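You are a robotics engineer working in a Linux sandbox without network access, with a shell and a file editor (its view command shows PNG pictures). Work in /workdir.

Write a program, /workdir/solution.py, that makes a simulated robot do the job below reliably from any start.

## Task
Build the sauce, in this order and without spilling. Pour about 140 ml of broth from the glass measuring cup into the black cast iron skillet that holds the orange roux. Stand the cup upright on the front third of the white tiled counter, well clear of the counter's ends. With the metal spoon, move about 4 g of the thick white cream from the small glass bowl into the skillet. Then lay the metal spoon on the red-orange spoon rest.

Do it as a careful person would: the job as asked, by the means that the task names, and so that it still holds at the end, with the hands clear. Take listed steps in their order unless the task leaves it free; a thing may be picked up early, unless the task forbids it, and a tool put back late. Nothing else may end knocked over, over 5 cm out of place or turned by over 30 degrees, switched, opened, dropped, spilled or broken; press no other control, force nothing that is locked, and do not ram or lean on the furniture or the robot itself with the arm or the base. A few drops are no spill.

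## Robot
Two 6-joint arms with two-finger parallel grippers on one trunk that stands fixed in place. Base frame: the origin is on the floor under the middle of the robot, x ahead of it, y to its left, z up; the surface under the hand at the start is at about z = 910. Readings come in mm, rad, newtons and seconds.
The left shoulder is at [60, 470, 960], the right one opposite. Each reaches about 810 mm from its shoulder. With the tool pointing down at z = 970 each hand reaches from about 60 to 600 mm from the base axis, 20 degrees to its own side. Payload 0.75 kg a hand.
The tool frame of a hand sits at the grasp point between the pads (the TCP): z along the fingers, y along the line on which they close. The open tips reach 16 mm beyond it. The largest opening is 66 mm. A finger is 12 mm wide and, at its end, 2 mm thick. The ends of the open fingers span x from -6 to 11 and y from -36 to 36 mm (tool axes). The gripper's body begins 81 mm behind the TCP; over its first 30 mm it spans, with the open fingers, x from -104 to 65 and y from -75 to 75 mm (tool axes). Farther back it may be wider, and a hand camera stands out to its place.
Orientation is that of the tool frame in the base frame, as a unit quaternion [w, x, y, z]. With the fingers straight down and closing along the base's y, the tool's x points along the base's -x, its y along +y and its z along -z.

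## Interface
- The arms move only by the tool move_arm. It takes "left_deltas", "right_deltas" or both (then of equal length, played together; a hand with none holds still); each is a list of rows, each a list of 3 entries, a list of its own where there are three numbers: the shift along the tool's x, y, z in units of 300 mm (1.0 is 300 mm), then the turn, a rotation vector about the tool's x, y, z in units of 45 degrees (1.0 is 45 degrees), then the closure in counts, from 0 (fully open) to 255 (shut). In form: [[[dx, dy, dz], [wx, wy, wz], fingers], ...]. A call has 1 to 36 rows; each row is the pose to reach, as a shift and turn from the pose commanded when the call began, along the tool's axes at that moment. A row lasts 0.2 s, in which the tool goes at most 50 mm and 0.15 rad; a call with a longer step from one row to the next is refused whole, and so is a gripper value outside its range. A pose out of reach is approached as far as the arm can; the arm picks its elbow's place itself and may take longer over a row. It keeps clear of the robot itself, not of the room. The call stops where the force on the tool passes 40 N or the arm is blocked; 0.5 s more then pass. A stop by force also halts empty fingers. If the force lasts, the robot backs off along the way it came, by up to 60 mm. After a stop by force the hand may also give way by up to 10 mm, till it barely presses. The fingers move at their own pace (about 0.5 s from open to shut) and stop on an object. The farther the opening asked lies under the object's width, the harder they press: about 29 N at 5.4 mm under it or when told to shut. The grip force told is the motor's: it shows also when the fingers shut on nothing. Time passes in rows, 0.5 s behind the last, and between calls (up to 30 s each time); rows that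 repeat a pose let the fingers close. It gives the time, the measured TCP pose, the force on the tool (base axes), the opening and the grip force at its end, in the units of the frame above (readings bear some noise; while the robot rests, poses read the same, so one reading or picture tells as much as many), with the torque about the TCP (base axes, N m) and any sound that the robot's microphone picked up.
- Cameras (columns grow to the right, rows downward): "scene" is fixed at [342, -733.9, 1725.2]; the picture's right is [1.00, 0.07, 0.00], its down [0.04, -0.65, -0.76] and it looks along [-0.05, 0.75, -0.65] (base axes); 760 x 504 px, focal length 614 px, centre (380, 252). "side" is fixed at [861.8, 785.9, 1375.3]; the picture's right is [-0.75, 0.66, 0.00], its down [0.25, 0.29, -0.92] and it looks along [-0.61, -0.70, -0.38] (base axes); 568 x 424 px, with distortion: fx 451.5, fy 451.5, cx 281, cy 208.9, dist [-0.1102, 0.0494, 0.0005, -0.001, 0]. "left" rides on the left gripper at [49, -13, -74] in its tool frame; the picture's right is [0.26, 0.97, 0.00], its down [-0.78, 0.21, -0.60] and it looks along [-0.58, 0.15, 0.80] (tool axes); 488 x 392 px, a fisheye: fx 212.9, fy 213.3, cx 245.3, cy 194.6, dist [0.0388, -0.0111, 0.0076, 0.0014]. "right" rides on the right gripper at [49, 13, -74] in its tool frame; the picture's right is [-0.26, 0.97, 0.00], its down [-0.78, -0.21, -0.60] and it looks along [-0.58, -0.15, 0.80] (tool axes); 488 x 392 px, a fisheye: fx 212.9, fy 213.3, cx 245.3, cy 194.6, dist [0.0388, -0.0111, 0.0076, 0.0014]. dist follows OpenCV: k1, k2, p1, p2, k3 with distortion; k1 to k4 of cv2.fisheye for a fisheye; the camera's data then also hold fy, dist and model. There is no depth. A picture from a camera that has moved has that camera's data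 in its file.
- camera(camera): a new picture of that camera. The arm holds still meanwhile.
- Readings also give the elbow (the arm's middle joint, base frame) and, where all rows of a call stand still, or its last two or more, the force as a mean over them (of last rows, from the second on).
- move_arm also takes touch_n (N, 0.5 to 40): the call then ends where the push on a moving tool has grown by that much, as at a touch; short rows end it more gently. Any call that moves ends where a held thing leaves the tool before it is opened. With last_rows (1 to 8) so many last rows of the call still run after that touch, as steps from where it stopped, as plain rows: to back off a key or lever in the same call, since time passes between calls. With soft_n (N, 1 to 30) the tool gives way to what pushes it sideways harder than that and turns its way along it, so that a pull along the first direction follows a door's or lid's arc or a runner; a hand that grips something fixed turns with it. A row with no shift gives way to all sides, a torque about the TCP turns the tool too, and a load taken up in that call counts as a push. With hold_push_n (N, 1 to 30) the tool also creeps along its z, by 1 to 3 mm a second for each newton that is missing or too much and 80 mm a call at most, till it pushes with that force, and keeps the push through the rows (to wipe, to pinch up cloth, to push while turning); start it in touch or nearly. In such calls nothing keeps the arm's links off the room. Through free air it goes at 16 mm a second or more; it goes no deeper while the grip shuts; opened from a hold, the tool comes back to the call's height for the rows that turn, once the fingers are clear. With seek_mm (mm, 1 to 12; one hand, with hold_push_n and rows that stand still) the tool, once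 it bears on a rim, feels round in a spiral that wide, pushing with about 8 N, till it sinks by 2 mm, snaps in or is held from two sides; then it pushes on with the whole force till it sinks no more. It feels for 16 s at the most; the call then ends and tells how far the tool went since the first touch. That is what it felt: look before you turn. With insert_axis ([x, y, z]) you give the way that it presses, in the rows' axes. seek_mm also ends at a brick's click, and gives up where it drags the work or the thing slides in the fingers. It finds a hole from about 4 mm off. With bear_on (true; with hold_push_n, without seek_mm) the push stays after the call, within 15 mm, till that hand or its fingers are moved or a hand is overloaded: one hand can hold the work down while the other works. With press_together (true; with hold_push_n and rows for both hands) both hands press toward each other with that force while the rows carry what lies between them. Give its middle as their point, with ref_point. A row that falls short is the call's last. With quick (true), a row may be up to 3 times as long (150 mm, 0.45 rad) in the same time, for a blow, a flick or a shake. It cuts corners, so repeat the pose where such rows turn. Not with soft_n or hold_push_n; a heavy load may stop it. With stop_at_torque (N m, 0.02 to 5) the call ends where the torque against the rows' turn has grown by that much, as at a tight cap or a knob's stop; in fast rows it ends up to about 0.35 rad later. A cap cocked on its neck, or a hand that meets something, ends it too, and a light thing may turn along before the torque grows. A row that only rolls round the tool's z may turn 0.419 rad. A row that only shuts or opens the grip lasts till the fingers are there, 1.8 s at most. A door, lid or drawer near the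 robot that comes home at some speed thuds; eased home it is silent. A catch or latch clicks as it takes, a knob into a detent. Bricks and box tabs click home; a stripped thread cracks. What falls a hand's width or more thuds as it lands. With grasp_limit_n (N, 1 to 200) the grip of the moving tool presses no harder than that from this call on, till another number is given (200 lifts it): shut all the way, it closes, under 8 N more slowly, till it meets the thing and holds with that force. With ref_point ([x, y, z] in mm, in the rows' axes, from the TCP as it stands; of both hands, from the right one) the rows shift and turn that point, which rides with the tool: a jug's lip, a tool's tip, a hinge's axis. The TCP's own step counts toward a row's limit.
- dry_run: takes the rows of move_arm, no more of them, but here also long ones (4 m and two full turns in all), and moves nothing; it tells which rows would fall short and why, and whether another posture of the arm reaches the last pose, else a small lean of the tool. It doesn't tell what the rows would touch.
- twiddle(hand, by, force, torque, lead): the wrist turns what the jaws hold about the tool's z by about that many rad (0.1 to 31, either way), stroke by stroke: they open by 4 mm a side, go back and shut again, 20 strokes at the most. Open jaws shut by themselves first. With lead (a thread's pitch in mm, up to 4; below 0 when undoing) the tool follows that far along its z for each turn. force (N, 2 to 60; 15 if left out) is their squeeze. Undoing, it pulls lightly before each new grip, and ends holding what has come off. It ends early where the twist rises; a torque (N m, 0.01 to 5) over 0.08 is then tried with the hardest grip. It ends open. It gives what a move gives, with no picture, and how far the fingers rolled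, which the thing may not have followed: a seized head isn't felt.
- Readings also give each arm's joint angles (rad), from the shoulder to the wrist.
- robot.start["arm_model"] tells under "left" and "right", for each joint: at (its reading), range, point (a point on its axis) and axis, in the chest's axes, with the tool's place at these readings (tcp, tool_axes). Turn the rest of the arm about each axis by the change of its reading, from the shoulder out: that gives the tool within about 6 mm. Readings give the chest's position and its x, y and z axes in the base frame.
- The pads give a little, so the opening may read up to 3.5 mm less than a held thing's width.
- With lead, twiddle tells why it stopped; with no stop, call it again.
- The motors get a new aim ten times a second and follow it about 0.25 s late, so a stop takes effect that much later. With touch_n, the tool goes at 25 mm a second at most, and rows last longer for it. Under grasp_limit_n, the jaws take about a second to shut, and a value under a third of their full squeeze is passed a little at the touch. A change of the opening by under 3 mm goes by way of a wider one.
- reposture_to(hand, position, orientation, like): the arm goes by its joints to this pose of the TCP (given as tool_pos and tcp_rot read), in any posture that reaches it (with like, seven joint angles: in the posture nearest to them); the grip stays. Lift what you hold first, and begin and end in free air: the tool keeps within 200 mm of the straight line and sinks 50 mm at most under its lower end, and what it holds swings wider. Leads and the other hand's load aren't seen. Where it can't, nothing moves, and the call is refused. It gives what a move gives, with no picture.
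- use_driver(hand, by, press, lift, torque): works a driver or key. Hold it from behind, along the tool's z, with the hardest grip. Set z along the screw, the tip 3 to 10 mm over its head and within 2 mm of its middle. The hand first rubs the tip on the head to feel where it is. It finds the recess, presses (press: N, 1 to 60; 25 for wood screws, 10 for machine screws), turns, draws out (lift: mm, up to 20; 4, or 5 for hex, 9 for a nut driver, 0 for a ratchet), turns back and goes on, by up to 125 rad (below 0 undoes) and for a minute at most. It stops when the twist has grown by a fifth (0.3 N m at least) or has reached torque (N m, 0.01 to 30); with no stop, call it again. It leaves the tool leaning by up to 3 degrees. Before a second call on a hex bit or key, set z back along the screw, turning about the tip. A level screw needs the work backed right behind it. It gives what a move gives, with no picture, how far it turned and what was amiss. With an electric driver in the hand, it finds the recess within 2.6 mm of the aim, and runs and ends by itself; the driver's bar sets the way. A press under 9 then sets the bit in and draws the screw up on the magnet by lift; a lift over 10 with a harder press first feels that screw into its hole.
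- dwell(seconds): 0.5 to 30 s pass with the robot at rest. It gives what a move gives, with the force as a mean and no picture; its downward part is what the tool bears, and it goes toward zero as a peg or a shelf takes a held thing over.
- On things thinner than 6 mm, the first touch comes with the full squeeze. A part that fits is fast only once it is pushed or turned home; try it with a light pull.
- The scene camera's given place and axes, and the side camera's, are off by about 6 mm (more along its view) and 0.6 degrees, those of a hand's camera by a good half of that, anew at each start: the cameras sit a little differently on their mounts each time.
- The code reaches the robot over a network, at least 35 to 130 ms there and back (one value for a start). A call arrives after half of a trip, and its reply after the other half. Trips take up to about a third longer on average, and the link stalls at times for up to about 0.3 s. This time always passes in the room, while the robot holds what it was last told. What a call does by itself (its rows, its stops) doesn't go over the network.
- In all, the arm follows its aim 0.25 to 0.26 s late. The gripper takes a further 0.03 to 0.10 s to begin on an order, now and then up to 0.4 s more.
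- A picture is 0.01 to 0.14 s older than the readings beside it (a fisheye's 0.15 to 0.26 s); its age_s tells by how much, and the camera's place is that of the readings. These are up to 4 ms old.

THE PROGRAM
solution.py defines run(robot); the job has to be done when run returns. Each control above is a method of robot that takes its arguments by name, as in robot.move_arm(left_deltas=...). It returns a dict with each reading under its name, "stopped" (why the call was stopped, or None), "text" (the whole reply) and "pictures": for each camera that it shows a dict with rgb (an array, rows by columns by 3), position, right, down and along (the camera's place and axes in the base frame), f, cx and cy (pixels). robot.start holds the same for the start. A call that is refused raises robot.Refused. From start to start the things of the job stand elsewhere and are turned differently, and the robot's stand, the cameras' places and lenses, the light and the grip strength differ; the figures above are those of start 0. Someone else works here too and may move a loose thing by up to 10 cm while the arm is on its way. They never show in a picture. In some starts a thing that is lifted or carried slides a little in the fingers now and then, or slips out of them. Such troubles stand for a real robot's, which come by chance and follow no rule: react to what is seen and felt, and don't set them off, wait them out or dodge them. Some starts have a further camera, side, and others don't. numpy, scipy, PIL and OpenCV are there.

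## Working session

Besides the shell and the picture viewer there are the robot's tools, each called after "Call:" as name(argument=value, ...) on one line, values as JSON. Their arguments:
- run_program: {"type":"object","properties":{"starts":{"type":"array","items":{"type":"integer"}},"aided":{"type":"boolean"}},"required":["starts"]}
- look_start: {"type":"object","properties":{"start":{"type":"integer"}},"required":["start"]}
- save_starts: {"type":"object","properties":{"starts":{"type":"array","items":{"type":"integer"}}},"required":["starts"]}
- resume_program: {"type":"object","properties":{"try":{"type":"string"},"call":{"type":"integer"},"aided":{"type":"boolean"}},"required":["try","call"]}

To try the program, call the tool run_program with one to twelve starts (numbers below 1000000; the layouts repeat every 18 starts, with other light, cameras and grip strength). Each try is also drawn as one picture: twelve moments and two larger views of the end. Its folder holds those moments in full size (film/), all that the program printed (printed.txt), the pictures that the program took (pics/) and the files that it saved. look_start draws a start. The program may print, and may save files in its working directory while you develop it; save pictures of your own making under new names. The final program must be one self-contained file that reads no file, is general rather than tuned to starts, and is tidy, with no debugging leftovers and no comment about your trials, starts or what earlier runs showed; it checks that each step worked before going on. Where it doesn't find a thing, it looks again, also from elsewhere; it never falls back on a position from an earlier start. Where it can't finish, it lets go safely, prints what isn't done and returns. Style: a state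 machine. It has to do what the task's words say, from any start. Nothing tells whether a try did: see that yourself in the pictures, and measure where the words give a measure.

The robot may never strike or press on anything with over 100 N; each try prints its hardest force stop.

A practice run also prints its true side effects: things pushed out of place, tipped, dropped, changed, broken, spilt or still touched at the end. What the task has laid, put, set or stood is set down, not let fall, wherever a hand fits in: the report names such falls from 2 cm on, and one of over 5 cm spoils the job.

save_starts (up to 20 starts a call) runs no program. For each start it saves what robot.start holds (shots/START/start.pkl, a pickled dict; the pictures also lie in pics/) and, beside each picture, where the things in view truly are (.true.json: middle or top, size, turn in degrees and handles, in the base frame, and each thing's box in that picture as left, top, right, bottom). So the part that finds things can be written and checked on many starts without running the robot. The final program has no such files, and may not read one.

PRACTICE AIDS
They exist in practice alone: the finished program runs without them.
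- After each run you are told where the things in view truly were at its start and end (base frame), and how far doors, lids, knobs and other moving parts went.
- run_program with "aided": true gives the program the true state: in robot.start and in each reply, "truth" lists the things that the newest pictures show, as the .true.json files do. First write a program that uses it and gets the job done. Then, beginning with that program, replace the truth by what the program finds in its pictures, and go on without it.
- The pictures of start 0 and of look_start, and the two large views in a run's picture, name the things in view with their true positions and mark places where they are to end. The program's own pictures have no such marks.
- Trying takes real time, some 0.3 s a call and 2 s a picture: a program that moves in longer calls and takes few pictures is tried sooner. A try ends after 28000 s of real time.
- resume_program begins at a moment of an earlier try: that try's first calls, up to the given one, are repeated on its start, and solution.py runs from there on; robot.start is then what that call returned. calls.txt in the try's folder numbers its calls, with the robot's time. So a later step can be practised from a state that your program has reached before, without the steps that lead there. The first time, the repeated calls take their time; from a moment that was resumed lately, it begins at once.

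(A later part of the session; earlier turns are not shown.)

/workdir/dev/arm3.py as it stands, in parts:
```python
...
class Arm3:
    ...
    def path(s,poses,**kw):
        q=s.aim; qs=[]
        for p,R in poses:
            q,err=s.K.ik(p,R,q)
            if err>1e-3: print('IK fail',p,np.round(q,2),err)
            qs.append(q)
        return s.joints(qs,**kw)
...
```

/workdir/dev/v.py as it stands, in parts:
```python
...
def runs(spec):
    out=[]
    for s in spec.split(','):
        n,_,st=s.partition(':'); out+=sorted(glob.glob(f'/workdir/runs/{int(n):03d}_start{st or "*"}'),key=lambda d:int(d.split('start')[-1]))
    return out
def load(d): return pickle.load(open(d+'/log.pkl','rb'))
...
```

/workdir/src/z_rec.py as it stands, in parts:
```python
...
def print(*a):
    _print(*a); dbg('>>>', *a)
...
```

View /workdir/dev/m1.png

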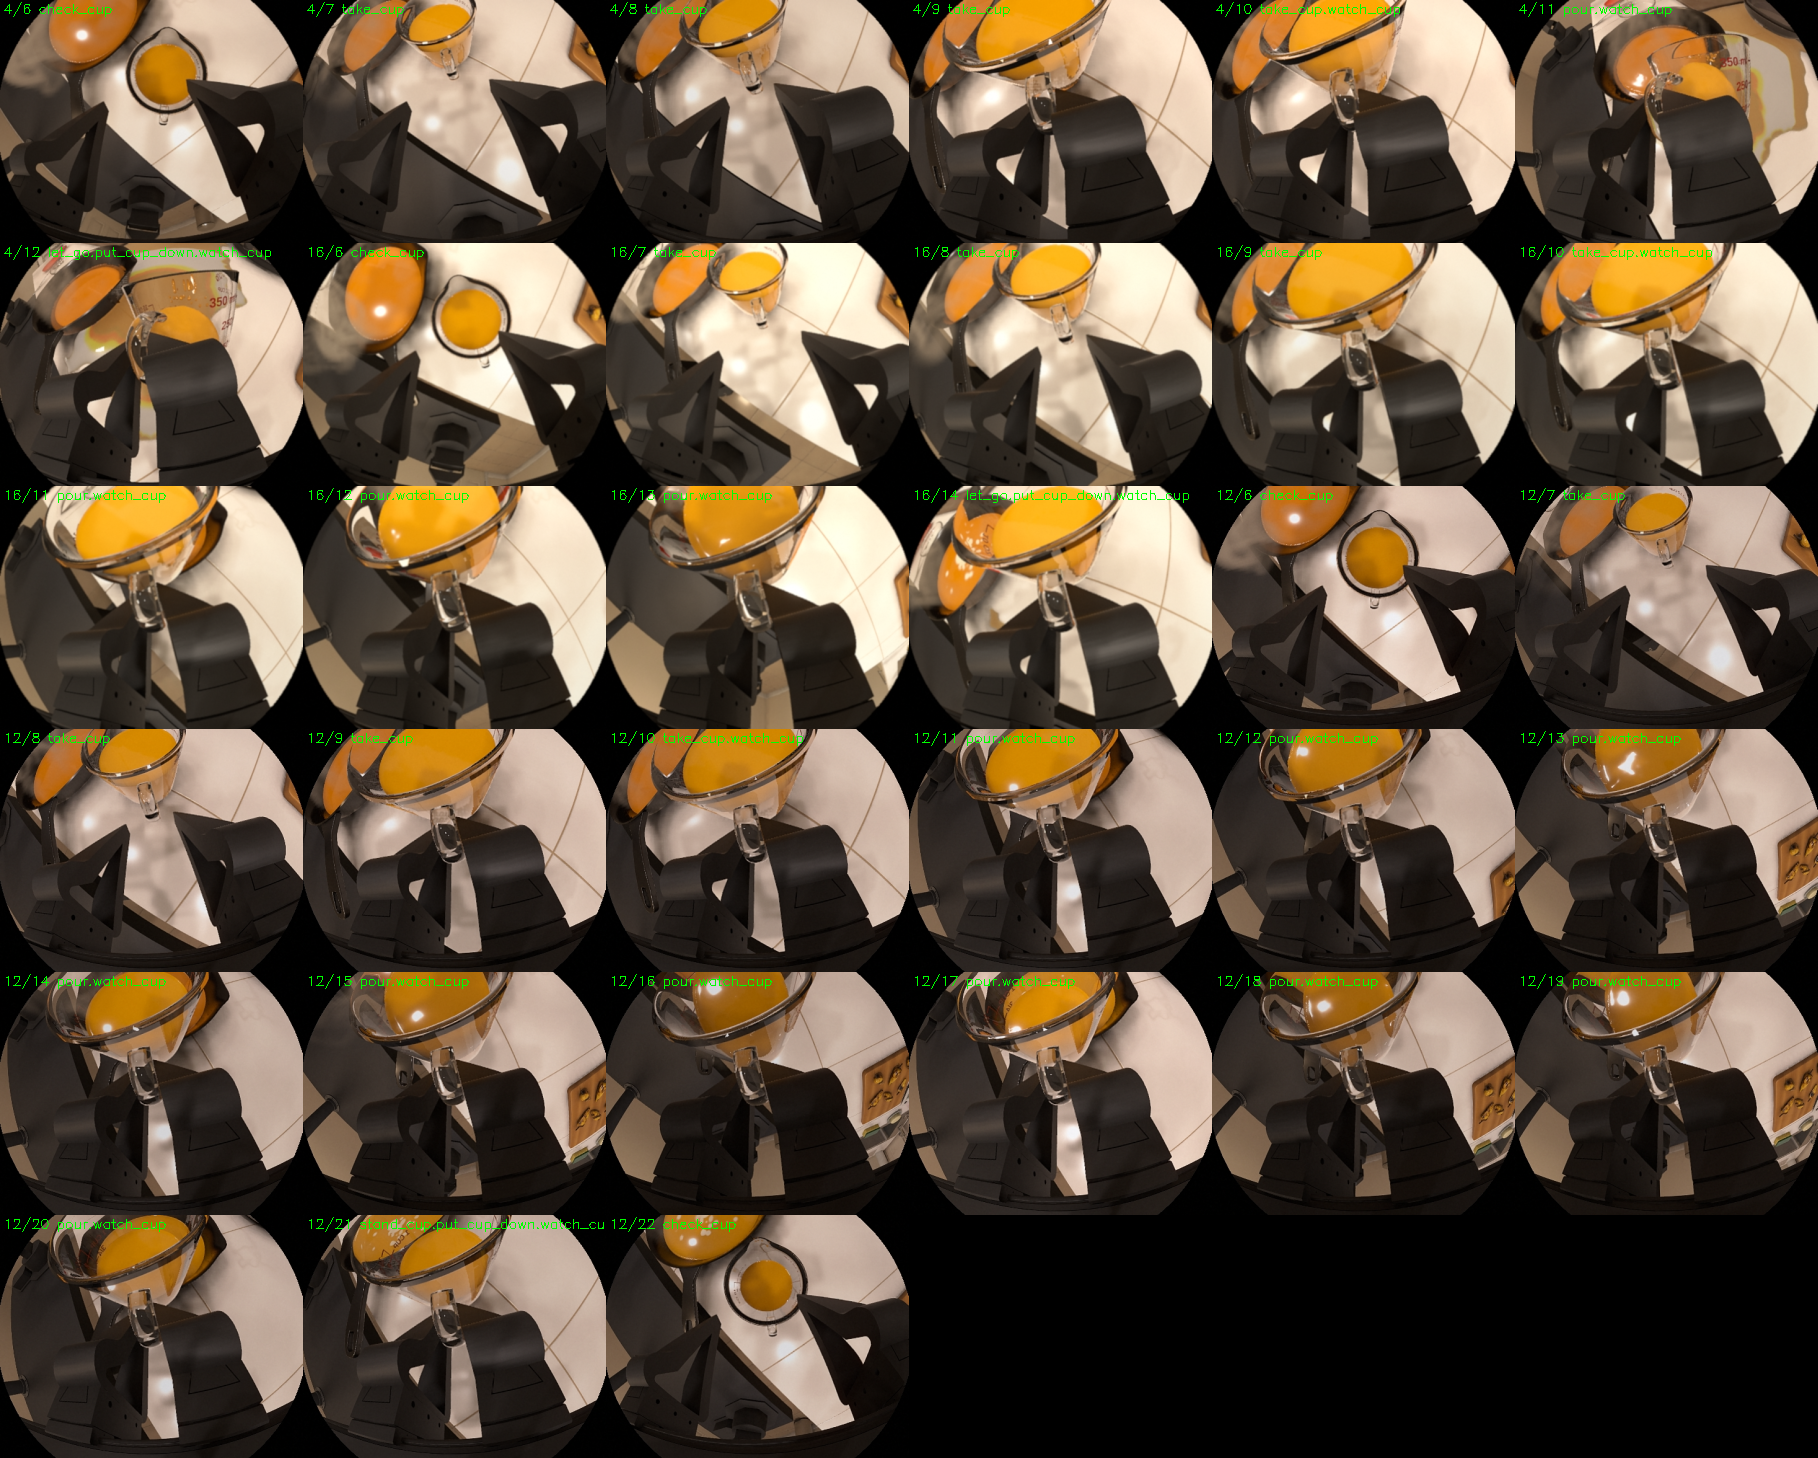

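```bash
cd /workdir; python - <<'E'
import sys; sys.path.insert(0,'dev')
from v import *
for d in runs('23,24'):
    L=load(d); print(d,[ (e['n'],e['r']['right_width'],e['r']['right_gripper_force']) for e in L if e['kind']=='move_arm' and e['r']['right_width']<12][:8])
E
for s in 1 5 9; do echo == $s; grep -v 'survey\|rise' runs/024_start$s/debug.txt | sed 's/ q \[[^]]*\]//; s/rot \[[^]]*\]//' | cut -c1-200 | head -48; done
```

```text
/workdir/runs/023_start0 [(34, 4.2, 28.5), (36, 4.2, 28.7), (38, 4.2, 28.8), (39, 4.2, 29.1), (41, 4.2, 29.1), (44, 4.2, 29.1), (45, 4.2, 29.0), (46, 4.2, 29.1)]
/workdir/runs/023_start2 [(33, 4.5, 30.1), (35, 4.3, 29.9), (37, 4.3, 29.6), (38, 4.3, 29.8), (40, 4.3, 29.5), (43, 4.3, 30.0), (44, 4.3, 30.5), (45, 4.3, 30.1)]
/workdir/runs/023_start8 [(34, 4.4, 33.1), (36, 4.4, 33.5), (38, 4.4, 32.8), (39, 4.4, 33.4), (41, 4.4, 33.3), (44, 4.4, 33.1), (45, 4.4, 33.1), (46, 4.4, 33.0)]
/workdir/runs/023_start16 [(33, 4.3, 31.2), (35, 4.3, 30.9), (37, 4.3, 31.1), (38, 4.3, 31.6), (40, 4.3, 30.6), (43, 4.3, 30.4), (44, 4.3, 31.1), (45, 4.3, 30.6)]
/workdir/runs/024_start1 [(90, 5.3, 33.2), (92, 5.3, 32.7), (94, 5.0, 33.4), (95, 5.0, 33.2), (97, 5.0, 33.1), (98, 4.6, 32.3), (99, 4.6, 32.5), (100, 4.6, 32.9)]
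/workdir/runs/024_start4 [(22, 5.5, 32.7), (24, 5.2, 33.0), (26, 4.9, 32.9), (27, 5.7, 32.9), (29, 4.9, 33.2), (30, 5.3, 32.7), (32, 6.4, 33.7), (33, 6.2, 33.7)]
/workdir/runs/024_start5 [(22, 5.1, 32.6), (24, 5.1, 33.5), (26, 5.1, 33.3), (27, 5.1, 32.8), (29, 5.1, 33.2), (30, 5.1, 33.1), (57, 4.8, 32.7), (59, 4.8, 33.2)]
/workdir/runs/024_start9 [(23, 7.6, 32.9), (63, 7.6, 33.4), (88, 7.0, 33.2), (128, 7.3, 33.0)]
/workdir/runs/024_start12 [(21, 5.0, 23.5), (23, 5.0, 23.2), (25, 5.0, 22.8), (26, 5.0, 23.3), (28, 5.0, 23.1), (30, 5.0, 22.7), (32, 5.0, 22.6), (34, 5.0, 23.1)]
/workdir/runs/024_start16 [(21, 5.4, 30.8), (23, 5.4, 30.6), (25, 5.4, 30.7), (26, 5.4, 31.2), (28, 5.4, 31.2), (30, 5.4, 30.7), (32, 5.4, 31.0), (33, 5.4, 31.4)]
== 1
   #14 t=18.9 w6 r check_cup aim [ 348.4 -208.8 1086. ] err [ 0.5  0.7 -3.4]  F [14.4, 9.4, 7.6] w 66.0 ([370.0, -210.0, 959.0], -135.0, 0, 910.0)
   [pic 6 call 15 right check_cup] ([370.0, -210.0, 959.0], -135.0, 0, 910.0)
>>> check_cup: the cup's spout and handle are not seen
   #31 t=41.2 w4 r check_cup aim [ 347.9 -207.  1087.4] err [-0.8 -0.1 -0.6]  F [1.8, 0.0, 8.0] w 66.0 ([370.0, -210.0, 959.0], -135.0, 0, 910.0)
   [pic 13 call 32 right check_cup] ([370.0, -210.0, 959.0], -135.0, 0, 910.0)
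>>> check_cup: the cup's spout and handle are not seen
   #48 t=63.5 w5 r check_cup aim [ 348.4 -208.4 1086.3] err [ 1.6 -0.3 -2.2]  F [14.4, 9.5, 7.6] w 66.0 ([370.0, -210.0, 959.0], -135.0, 0, 910.0)
   [pic 20 call 49 right check_cup] ([370.0, -210.0, 959.0], -135.0, 0, 910.0)
>>> check_cup: the cup's spout and handle are not seen
   #65 t=85.5 w4 r check_cup aim [ 348.8 -208.4 1086.9] err [ 0.8 -0.1 -3.4]  F [13.9, 9.9, 8.3] w 66.0 ([370.0, -210.0, 959.0], -135.0, 0, 910.0)
   [pic 27 call 66 right check_cup] ([370.0, -210.0, 959.0], -135.0, 0, 910.0)
>>> take_cup: it is out of the right arm's reach
   #82 t=108.9 w4 r check_cup aim [ 348.1 -206.8 1084.1] err [ 0.5 -0.2 -0.9]  F [1.9, -0.1, 6.9] w 66.0 ([370.0, -210.0, 959.0], -135.0, 0, 910.0)
   [pic 34 call 83 right check_cup] ([370.0, -210.0, 959.0], -135.0, 0, 910.0)
   #84 t=111.9 w4 r take_cup aim [ 284.5 -278.4 1034.4] err [-0.4 -1.1  1.3]  F [11.7, 6.1, 6.2] w 66.0 ([370.0, -210.0, 959.0], -135.0, 0, 910.0)
   #85 t=112.9 w1 r take_cup aim [ 284.5 -278.4 1034.4] err [ 0.2  0.1 -1.6]  F [-8.5, -4.3, -7.1] w 66.0 ([370.0, -210.0, 959.0], -135.0, 0, 910.0)
   [pic 35 call 86 right take_cup] ([370.0, -210.0, 959.0], -135.0, 0, 910.0)
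   #87 t=114.5 w2 r take_cup aim [ 306.  -260.3  995.4] err [ 0.5 -0.3  1.1]  F [-0.5, 0.5, 8.1] w 38.0 ([370.0, -210.0, 959.0], -135.0, 0, 910.0)
   [pic 36 call 88 right take_cup] ([370.0, -210.0, 959.0], -135.0, 0, 910.0)
   #89 t=116.9 w3 r take_cup aim [ 331.7 -238.4  958.2] err [ 0.7 -1.2 -0.2]  F [-10.0, -7.4, 0.5] w 38.0 ([370.0, -210.0, 959.0], -135.0, 0, 910.0)
   #90 t=118.7 w6 r take_cup aim [ 331.7 -238.4  958.2] err [1.2 0.7 1.2]  F [-6.9, -5.0, 2.7] w 5.3 ([370.0, -210.0, 959.0], -135.0, 0, 910.0)
   [pic 37 call 91 right take_cup] ([370.0, -210.0, 959.0], -135.0, 0, 910.0)
   #92 t=120.5 w6 r take_cup.carry_cup aim [ 333.  -237.8  984.4] err [-0.9 -0.3 -5.9]  F [2.5, 3.3, -15.8] w 5.3 ([370.0, -212.0, 967.0], -135.0, 12, 906.0)
   [pic 38 call 93 right take_cup.watch_cup] ([370.0, -212.0, 967.0], -135.0, 12, 906.0)
   #94 t=122.6 w14 r take_cup.carry_cup aim [ 338.8 -231.6 1038.2] err [ 0.9 -2.7 -5. ]  F [11.2, 9.0, -3.6] w 5.0 ([361.0, -225.0, 988.0], -136.0, 54, 907.0)
   #95 t=125.0 w39 r pour aim [ 301.1 -145.9 1025.7] err [12.3 -5.5 27.8]  F [-9.6, -22.3, 11.2] w 5.0 ([333.0, -141.0, 1009.0], -121.0, 57, 922.0)
   [pic 39 call 96 right pour.watch_cup] ([333.0, -141.0, 1009.0], -121.0, 57, 922.0)
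pan 0.35 [3.46 0.43 0.36]
   # 97 ['stops so far: 1, the hardest at 47 N', 'stopped in row 3 (right hand): the force on the tool passed its limit at 47 N (the readings are from after the stop); the commanded pose is now the me
>>> pour: the right arm was stopped (stopped in row 3 (right hand): the force on the tool passed its limit at 47 N (the readings are from after the stop); the commanded pose is now the measured one)
   # 98 ['stops so far: 1, the hardest at 47 N']
   #98 t=128.6 w41 r let_go.put_cup_down.carry_cup aim [ 345.2 -240.  1025.9] err [-8.3 10.3 -3. ]  F [9.6, 8.1, 7.5] w 4.6 ([356.0, -223.0, 977.0], -129.0, 60, 895.0)
   # 99 ['stops so far: 2, the hardest at 47 N', 'stopped in row 5 (right hand): the force on the tool passed its limit at 40 N (the readings are from after the stop); the commanded pose is now the me
>>> while letting go: the right arm was stopped (stopped in row 5 (right hand): the force on the tool passed its limit at 40 N (the readings are from after the stop); the commanded pose is now the mea
   # 100 ['stops so far: 2, the hardest at 47 N']
   # 101 ['stops so far: 2, the hardest at 47 N']
   # 102 ['stops so far: 2, the hardest at 47 N']
   # 103 ['stops so far: 2, the hardest at 47 N']
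   # 105 ['stops so far: 2, the hardest at 47 N']
   # 107 ['stops so far: 2, the hardest at 47 N']
   # 109 ['stops so far: 2, the hardest at 47 N']
   # 111 ['stops so far: 2, the hardest at 47 N']
   # 113 ['stops so far: 2, the hardest at 47 N']
>>> find_cup: the measuring cup is not seen
   # 115 ['stops so far: 2, the hardest at 47 N']
   #115 t=155.8 w11 r let_go.put_cup_down.tip_cup aim [ 299.9 -147.  1016. ] err [ 0.9 -3.5 -0.1]  F [1.3, 0.0, 7.7] w 66.0 ([351.0, -242.0, 967.0], -134.0, 83, 896.0)
   # 116 ['stops so far: 2, the hardest at 47 N']
   #116 t=157.9 w16 r let_go.put_cup_down.carry_cup aim [ 345.2 -240.  1025.9] err [0.4 0.3 1.6]  F [14.2, 6.2, 0.7] w 66.0 ([437.0, -314.0, 945.0], -41.0, 83, 864.0)
== 5
   #14 t=22.3 w7 r check_cup aim [ 361.2 -308.3 1093.1] err [-0.1  2.3 -2. ]  F [13.4, 5.4, 7.3] w 66.0 ([370.0, -310.0, 959.0], -135.0, 0, 910.0)
   [pic 6 call 15 right check_cup] ([370.0, -310.0, 959.0], -135.0, 0, 910.0)
   #16 t=25.3 w4 r take_cup aim [ 292.8 -386.7 1031.3] err [-2.2  0.7  0.5]  F [12.1, 1.9, 4.9] w 66.0 ([370.0, -310.0, 959.0], -135.0, 0, 910.0)
   #17 t=26.4 w1 r take_cup aim [ 292.8 -386.7 1031.3] err [ 0.5 -0.4 -0.7]  F [-2.9, -0.4, 6.9] w 66.0 ([370.0, -310.0, 959.0], -135.0, 0, 910.0)
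   [pic 7 call 18 right take_cup] ([370.0, -310.0, 959.0], -135.0, 0, 910.0)
   #19 t=27.9 w2 r take_cup aim [ 311.7 -369.   994.4] err [0.5 2.5 1.5]  F [-1.4, -2.1, 7.6] w 38.0 ([370.0, -310.0, 959.0], -135.0, 0, 910.0)
   [pic 8 call 20 right take_cup] ([370.0, -310.0, 959.0], -135.0, 0, 910.0)
   #21 t=30.6 w4 r take_cup aim [ 336.2 -346.8  956.4] err [0.1 1.  1.2]  F [-1.3, -1.7, 6.9] w 38.0 ([370.0, -310.0, 959.0], -135.0, 0, 910.0)
   #22 t=32.4 w3 r take_cup aim [ 336.2 -346.8  956.4] err [0.3 1.4 1.1]  F [-4.3, -3.8, 5.8] w 5.1 ([370.0, -310.0, 959.0], -136.0, 0, 910.0)
   [pic 9 call 23 right take_cup] ([370.0, -310.0, 959.0], -136.0, 0, 910.0)
   #24 t=34.4 w4 r take_cup.carry_cup aim [ 336.6 -345.2  982.8] err [-2.7 -1.3 -8. ]  F [5.5, -0.7, -18.0] w 5.1 ([367.0, -312.0, 968.0], -135.0, 8, 911.0)
   [pic 10 call 25 right take_cup.watch_cup] ([367.0, -312.0, 968.0], -135.0, 8, 911.0)
>>> take_cup: the cup is not seen in the hand
   #26 t=36.5 w4 r let_go.put_cup_down.carry_cup aim [ 336.5 -345.  1037.8] err [-0.3 -1.5 -2.5]  F [5.3, 0.9, -16.0] w 5.1 ([369.0, -312.0, 1029.0], -136.0, 7, 973.0)
   #27 t=38.2 w3 r let_go.put_cup_down.carry_cup aim [ 336.5 -345.   987.8] err [-1.1  1.9  1.9]  F [-1.0, -1.4, 1.6] w 5.1 ([368.0, -308.0, 984.0], -135.0, 7, 928.0)
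   [pic 11 call 28 right let_go.put_cup_down.watch_cup] ([368.0, -308.0, 984.0], -135.0, 7, 928.0)
   #29 t=40.1 w4 r let_go.put_cup_down.carry_cup aim [ 336.5 -345.   969.8] err [1.  0.2 0.5]  F [-1.6, -0.8, 2.5] w 5.1 ([371.0, -310.0, 965.0], -136.0, 7, 908.0)
   #30 t=41.9 w6 r let_go.put_cup_down.carry_cup aim [ 336.5 -345.   952.8] err [2.6 1.3 5.7]  F [-1.4, -3.7, 7.5] w 5.1 ([372.0, -309.0, 959.0], -136.0, 0, 910.0)
   #31 t=44.2 w4 r let_go.put_cup_down aim [ 336.5 -345.   952.8] err [1.9 0.5 4.9]  F [-2.4, -0.3, -1.7] w 38.0 ([372.0, -310.0, 959.0], -136.0, 0, 910.0)
   #32 t=46.5 w3 r let_go.put_cup_down aim [ 291.4 -388.9 1030.5] err [ 2.3 -3.1  5.3]  F [5.1, 2.6, -8.6] w 38.0 ([372.0, -310.0, 959.0], -136.0, 0, 910.0)
   #33 t=48.0 w4 r let_go.put_cup_down aim [ 291.4 -388.9 1080.5] err [-0.7 -0.6  0.4]  F [1.4, 2.3, -8.6] w 66.0 ([372.0, -310.0, 959.0], -136.0, 0, 910.0)
   #49 t=71.4 w5 r check_cup aim [ 364.4 -307.9 1090. ] err [-2.3  1.1  0.1]  F [-0.7, -1.3, 4.6] w 66.0 ([372.0, -310.0, 959.0], -136.0, 0, 910.0)
   [pic 18 call 50 right check_cup] ([372.0, -310.0, 959.0], -136.0, 0, 910.0)
   #51 t=74.6 w4 r take_cup aim [ 293.7 -384.4 1031.1] err [-1.   0.9 -0. ]  F [10.5, -1.9, 5.5] w 66.0 ([372.0, -310.0, 959.0], -136.0, 0, 910.0)
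   #52 t=75.7 w1 r take_cup aim [ 293.7 -384.4 1031.1] err [ 0.1 -1.8 -0.9]  F [-10.3, -1.8, -6.0] w 66.0 ([372.0, -310.0, 959.0], -136.0, 0, 910.0)
   [pic 19 call 53 right take_cup] ([372.0, -310.0, 959.0], -136.0, 0, 910.0)
   #54 t=77.3 w2 r take_cup aim [ 312.8 -367.5  994.4] err [-0.5  1.2  0.1]  F [-0.5, -2.3, 7.7] w 38.0 ([372.0, -310.0, 959.0], -136.0, 0, 910.0)
   [pic 20 call 55 right take_cup] ([372.0, -310.0, 959.0], -136.0, 0, 910.0)
   #56 t=79.9 w3 r take_cup aim [ 337.7 -345.5  956.2] err [0.5 3.1 1.8]  F [0.1, -2.0, 7.3] w 38.0 ([372.0, -310.0, 959.0], -136.0, 0, 910.0)
   #57 t=81.9 w3 r take_cup aim [ 337.7 -345.5  956.2] err [0.5 3.2 1.5]  F [-0.5, -4.3, 9.1] w 4.8 ([372.0, -309.0, 959.0], -137.0, 0, 910.0)
   [pic 21 call 58 right take_cup] ([372.0, -309.0, 959.0], -137.0, 0, 910.0)
   #59 t=84.1 w4 r take_cup.carry_cup aim [ 338.4 -342.1  983.2] err [-3.3  1.8 -7.6]  F [4.5, 3.9, -16.1] w 4.8 ([368.0, -306.0, 974.0], -137.0, 3, 921.0)
   [pic 22 call 60 right take_cup.watch_cup] ([368.0, -306.0, 974.0], -137.0, 3, 921.0)
>>> take_cup: the cup is not seen in the hand
   #61 t=86.2 w4 r let_go.put_cup_down.carry_cup aim [ 339.4 -343.3 1038.2] err [-0.2 -2.6 -3.1]  F [5.3, 2.4, -16.1] w 4.8 ([372.0, -312.0, 1034.0], -136.0, 2, 982.0)
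   #62 t=87.8 w3 r let_go.put_cup_down.carry_cup aim [ 339.4 -343.3  988.2] err [-0.   1.9  2.2]  F [-1.1, -2.5, 2.5] w 4.8 ([372.0, -307.0, 989.0], -135.0, 2, 939.0)
   [pic 23 call 63 right let_go.put_cup_down.watch_cup] ([372.0, -307.0, 989.0], -135.0, 2, 939.0)
   #64 t=89.7 w3 r let_go.put_cup_down.carry_cup aim [ 339.4 -343.3  970.2] err [0.8 1.7 1.8]  F [-1.7, -0.5, 2.6] w 4.8 ([373.0, -307.0, 971.0], -135.0, 2, 920.0)
   #65 t=91.5 w11 r let_go.put_cup_down.carry_cup aim [ 339.4 -343.3  953.2] err [2.7 0.9 6.7]  F [-1.9, -3.1, 8.1] w 4.8 ([374.0, -308.0, 960.0], -136.0, 1, 909.0)
   #66 t=93.9 w4 r let_go.put_cup_down aim [ 339.4 -343.3  953.2] err [ 2.3 -0.   6.1]  F [-2.1, -0.1, -2.4] w 37.7 ([375.0, -309.0, 959.0], -135.0, 0, 910.0)
   #67 t=96.2 w3 r let_go.put_cup_down aim [ 295.1 -388.  1030.9] err [ 1.4 -2.8  4.7]  F [4.7, 2.6, -8.4] w 37.7 ([375.0, -309.0, 959.0], -135.0, 0, 910.0)
   #68 t=97.6 w4 r let_go.put_cup_down aim [ 295.1 -388.  1080.9] err [-0.5 -0.9  0.1]  F [3.5, 1.6, -8.4] w 65.8 ([375.0, -309.0, 959.0], -135.0, 0, 910.0)
   #84 t=121.3 w5 r check_cup aim [ 366.3 -306.9 1091.2] err [ 0.4  0.3 -1.4]  F [12.8, 6.9, 6.9] w 65.8 ([375.0, -309.0, 959.0], -135.0, 0, 910.0)
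   [pic 30 call 85 right check_cup] ([375.0, -309.0, 959.0], -135.0, 0, 910.0)
   #86 t=124.4 w4 r take_cup aim [ 298.2 -385.6 1031.3] err [-2.2  1.1 -0.3]  F [11.3, -0.4, 4.8] w 65.8 ([375.0, -309.0, 959.0], -135.0, 0, 910.0)
   [pic 31 call 87 right take_cup] ([375.0, -309.0, 959.0], -135.0, 0, 910.0)
   #88 t=126.0 w2 r take_cup aim [ 316.5 -368.   994.8] err [1.3 0.4 1.2]  F [-1.1, -2.2, 7.1] w 37.7 ([375.0, -309.0, 959.0], -135.0, 0, 910.0)
   [pic 32 call 89 right take_cup] ([375.0, -309.0, 959.0], -135.0, 0, 910.0)
== 9
   #14 t=19.9 w8 r check_cup aim [ 349.9 -163.2 1088.3] err [-1.5  2.6  1. ]  F [2.2, 1.3, 6.4] w 66.1 ([370.0, -160.0, 959.0], -135.0, 0, 910.0)
   [pic 6 call 15 right check_cup] ([370.0, -160.0, 959.0], -135.0, 0, 910.0)
   #16 t=27.2 w11 r take_cup aim [ 284.7 -229.6 1134.2] err [ 0.  -0.8 -0.5]  F [5.7, 7.2, 7.2] w 66.1 ([370.0, -160.0, 959.0], -135.0, 0, 910.0)
   #17 t=29.1 w11 r take_cup aim [ 284.7 -229.6 1034.2] err [ 2.2 -2.   1.5]  F [2.1, 0.0, 7.4] w 66.1 ([370.0, -160.0, 959.0], -135.0, 0, 910.0)
   #18 t=30.1 w2 r take_cup aim [ 284.7 -229.6 1034.2] err [-1.2  2.2  0.2]  F [-2.9, -1.4, 2.7] w 66.1 ([370.0, -160.0, 959.0], -135.0, 0, 910.0)
   [pic 7 call 19 right take_cup] ([370.0, -160.0, 959.0], -135.0, 0, 910.0)
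   #20 t=31.9 w2 r take_cup aim [ 305.4 -213.7  995.4] err [ 1.2 -0.2 -0.5]  F [0.0, 2.1, 7.0] w 38.1 ([370.0, -160.0, 959.0], -135.0, 0, 910.0)
   [pic 8 call 21 right take_cup] ([370.0, -160.0, 959.0], -135.0, 0, 910.0)
   #22 t=34.5 w3 r take_cup aim [ 331.9 -193.5  958.6] err [-0.3 -3.1 -0.9]  F [-8.0, -7.9, 0.4] w 38.1 ([370.0, -160.0, 959.0], -135.0, 0, 910.0)
   #23 t=36.3 w6 r take_cup aim [ 331.9 -193.5  958.6] err [ 0.  -2.6 -0.6]  F [-8.1, -7.0, 0.5] w 7.6 ([371.0, -161.0, 959.0], -133.0, 0, 910.0)
   [pic 9 call 24 right take_cup] ([371.0, -161.0, 959.0], -133.0, 0, 910.0)
   #25 t=38.9 w4 r take_cup aim [ 331.9 -193.5  958.6] err [ 0.2 -2.5 -0.6]  F [1.7, 1.5, 1.7] w 37.5 ([371.0, -161.0, 959.0], -133.0, 0, 910.0)
>>> take_cup: the cup's handle is not properly in the fingers
>>> find_cup: the skillet is not seen
   #56 t=82.5 w5 r check_cup aim [ 350.5 -163.8 1083.9] err [ 1.  -1.2  2.1]  F [2.4, 0.0, 6.8] w 66.1 ([371.0, -161.0, 959.0], -133.0, 0, 910.0)
   [pic 22 call 57 right check_cup] ([371.0, -161.0, 959.0], -133.0, 0, 910.0)
   #58 t=85.9 w4 r take_cup aim [ 291.2 -236.4 1033.8] err [-0.9 -0.6 -0.5]  F [8.8, 6.9, 4.5] w 66.1 ([371.0, -161.0, 959.0], -133.0, 0, 910.0)
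   [pic 23 call 59 right take_cup] ([371.0, -161.0, 959.0], -133.0, 0, 910.0)
   #60 t=87.5 w2 r take_cup aim [ 309.8 -218.   996.6] err [ 1.5 -1.2  0.3]  F [-0.6, -0.3, 6.8] w 38.1 ([371.0, -161.0, 959.0], -133.0, 0, 910.0)
   [pic 24 call 61 right take_cup] ([371.0, -161.0, 959.0], -133.0, 0, 910.0)
   #62 t=90.0 w4 r take_cup aim [ 334.1 -194.   958.4] err [-1.1 -3.7 -0.9]  F [-7.8, -8.4, 0.1] w 38.1 ([371.0, -161.0, 959.0], -133.0, 0, 910.0)
   #63 t=91.9 w3 r take_cup aim [ 334.1 -194.   958.4] err [-1.  -2.8 -1.2]  F [-7.7, -8.6, 0.6] w 7.6 ([371.0, -161.0, 959.0], -132.0, 0, 910.0)
   [pic 25 call 64 right take_cup] ([371.0, -161.0, 959.0], -132.0, 0, 910.0)
   #65 t=94.4 w4 r take_cup aim [ 334.1 -194.   958.4] err [-1.1 -2.5 -1.1]  F [0.4, 1.8, 2.6] w 37.8 ([371.0, -161.0, 959.0], -132.0, 0, 910.0)
>>> take_cup: the cup's handle is not properly in the fingers
   #81 t=118.0 w4 r check_cup aim [ 351.  -163.  1084.2] err [ 2.  -1.2  1.4]  F [1.4, 1.2, 7.4] w 65.8 ([371.0, -161.0, 959.0], -132.0, 0, 910.0)
   [pic 32 call 82 right check_cup] ([371.0, -161.0, 959.0], -132.0, 0, 910.0)
   #83 t=121.2 w6 r take_cup aim [ 292.7 -237.3 1033.6] err [ 1.3  0.4 -0.1]  F [9.2, 6.2, 4.2] w 65.8 ([371.0, -161.0, 959.0], -132.0, 0, 910.0)
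   [pic 33 call 84 right take_cup] ([371.0, -161.0, 959.0], -132.0, 0, 910.0)
   #85 t=122.7 w2 r take_cup aim [ 311.3 -219.   996.7] err [ 0.2 -1.1  1.9]  F [0.5, -0.5, 6.6] w 37.8 ([371.0, -161.0, 959.0], -132.0, 0, 910.0)
   [pic 34 call 86 right take_cup] ([371.0, -161.0, 959.0], -132.0, 0, 910.0)
   #87 t=125.3 w3 r take_cup aim [ 335.6 -194.8  958.4] err [-0.4 -2.2 -0.7]  F [-7.0, -8.1, -0.4] w 37.8 ([371.0, -161.0, 959.0], -132.0, 0, 910.0)
   #88 t=127.1 w6 r take_cup aim [ 335.6 -194.8  958.4] err [-0.2 -1.7 -0.4]  F [-6.0, -6.7, 1.2] w 7.0 ([372.0, -161.0, 959.0], -131.0, 0, 910.0)
   [pic 35 call 89 right take_cup] ([372.0, -161.0, 959.0], -131.0, 0, 910.0)
   #90 t=129.7 w4 r take_cup aim [ 335.6 -194.8  958.4] err [-0.5 -1.6 -0.1]  F [0.8, 2.2, 1.7] w 37.0 ([372.0, -161.0, 959.0], -131.0, 0, 910.0)
>>> take_cup: the cup's handle is not properly in the fingers
>>> find_cup: the skillet is not seen
   #121 t=172.2 w4 r check_cup aim [ 351.6 -163.4 1084. ] err [ 1.7 -2.  -0.6]  F [3.1, 1.5, 6.9] w 66.1 ([372.0, -161.0, 959.0], -131.0, 0, 910.0)
   [pic 48 call 122 right check_cup] ([372.0, -161.0, 959.0], -131.0, 0, 910.0)
   #123 t=175.3 w3 r take_cup aim [ 293.6 -237.7 1033.6] err [0.2 1.7 1.4]  F [8.9, 5.9, 4.7] w 66.1 ([372.0, -161.0, 959.0], -131.0, 0, 910.0)
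   [pic 49 call 124 right take_cup] ([372.0, -161.0, 959.0], -131.0, 0, 910.0)
   #125 t=176.9 w2 r take_cup aim [ 312.6 -219.4  996.1] err [-1.4 -1.4  2. ]  F [0.1, 0.8, 7.0] w 38.1 ([372.0, -161.0, 959.0], -131.0, 0, 910.0)
   [pic 50 call 126 right take_cup] ([372.0, -161.0, 959.0], -131.0, 0, 910.0)
   #127 t=179.4 w3 r take_cup aim [ 336.7 -195.3  958.2] err [ 2.5 -3.2 -2.6]  F [-7.8, -8.4, 0.0] w 38.1 ([372.0, -161.0, 959.0], -131.0, 0, 910.0)
   #128 t=181.3 w6 r take_cup aim [ 336.7 -195.3  958.2] err [ 2.4 -2.4 -2.2]  F [-8.7, -6.8, 0.2] w 7.3 ([373.0, -162.0, 959.0], -129.0, 0, 910.0)
   [pic 51 call 129 right take_cup] ([373.0, -162.0, 959.0], -129.0, 0, 910.0)
   #130 t=183.8 w3 r take_cup aim [ 336.7 -195.3  958.2] err [ 2.4 -2.  -2.2]  F [0.4, 1.6, 3.7] w 37.2 ([373.0, -161.0, 959.0], -129.0, 0, 910.0)
>>> take_cup: the cup's handle is not properly in the fingers
```

```bash
cd /workdir; python dev/v.py 24:1,24:5,24:9 'r:(check_cup|take_cup|pour|stand)' 7 0.55
```

```text
(no output)
```

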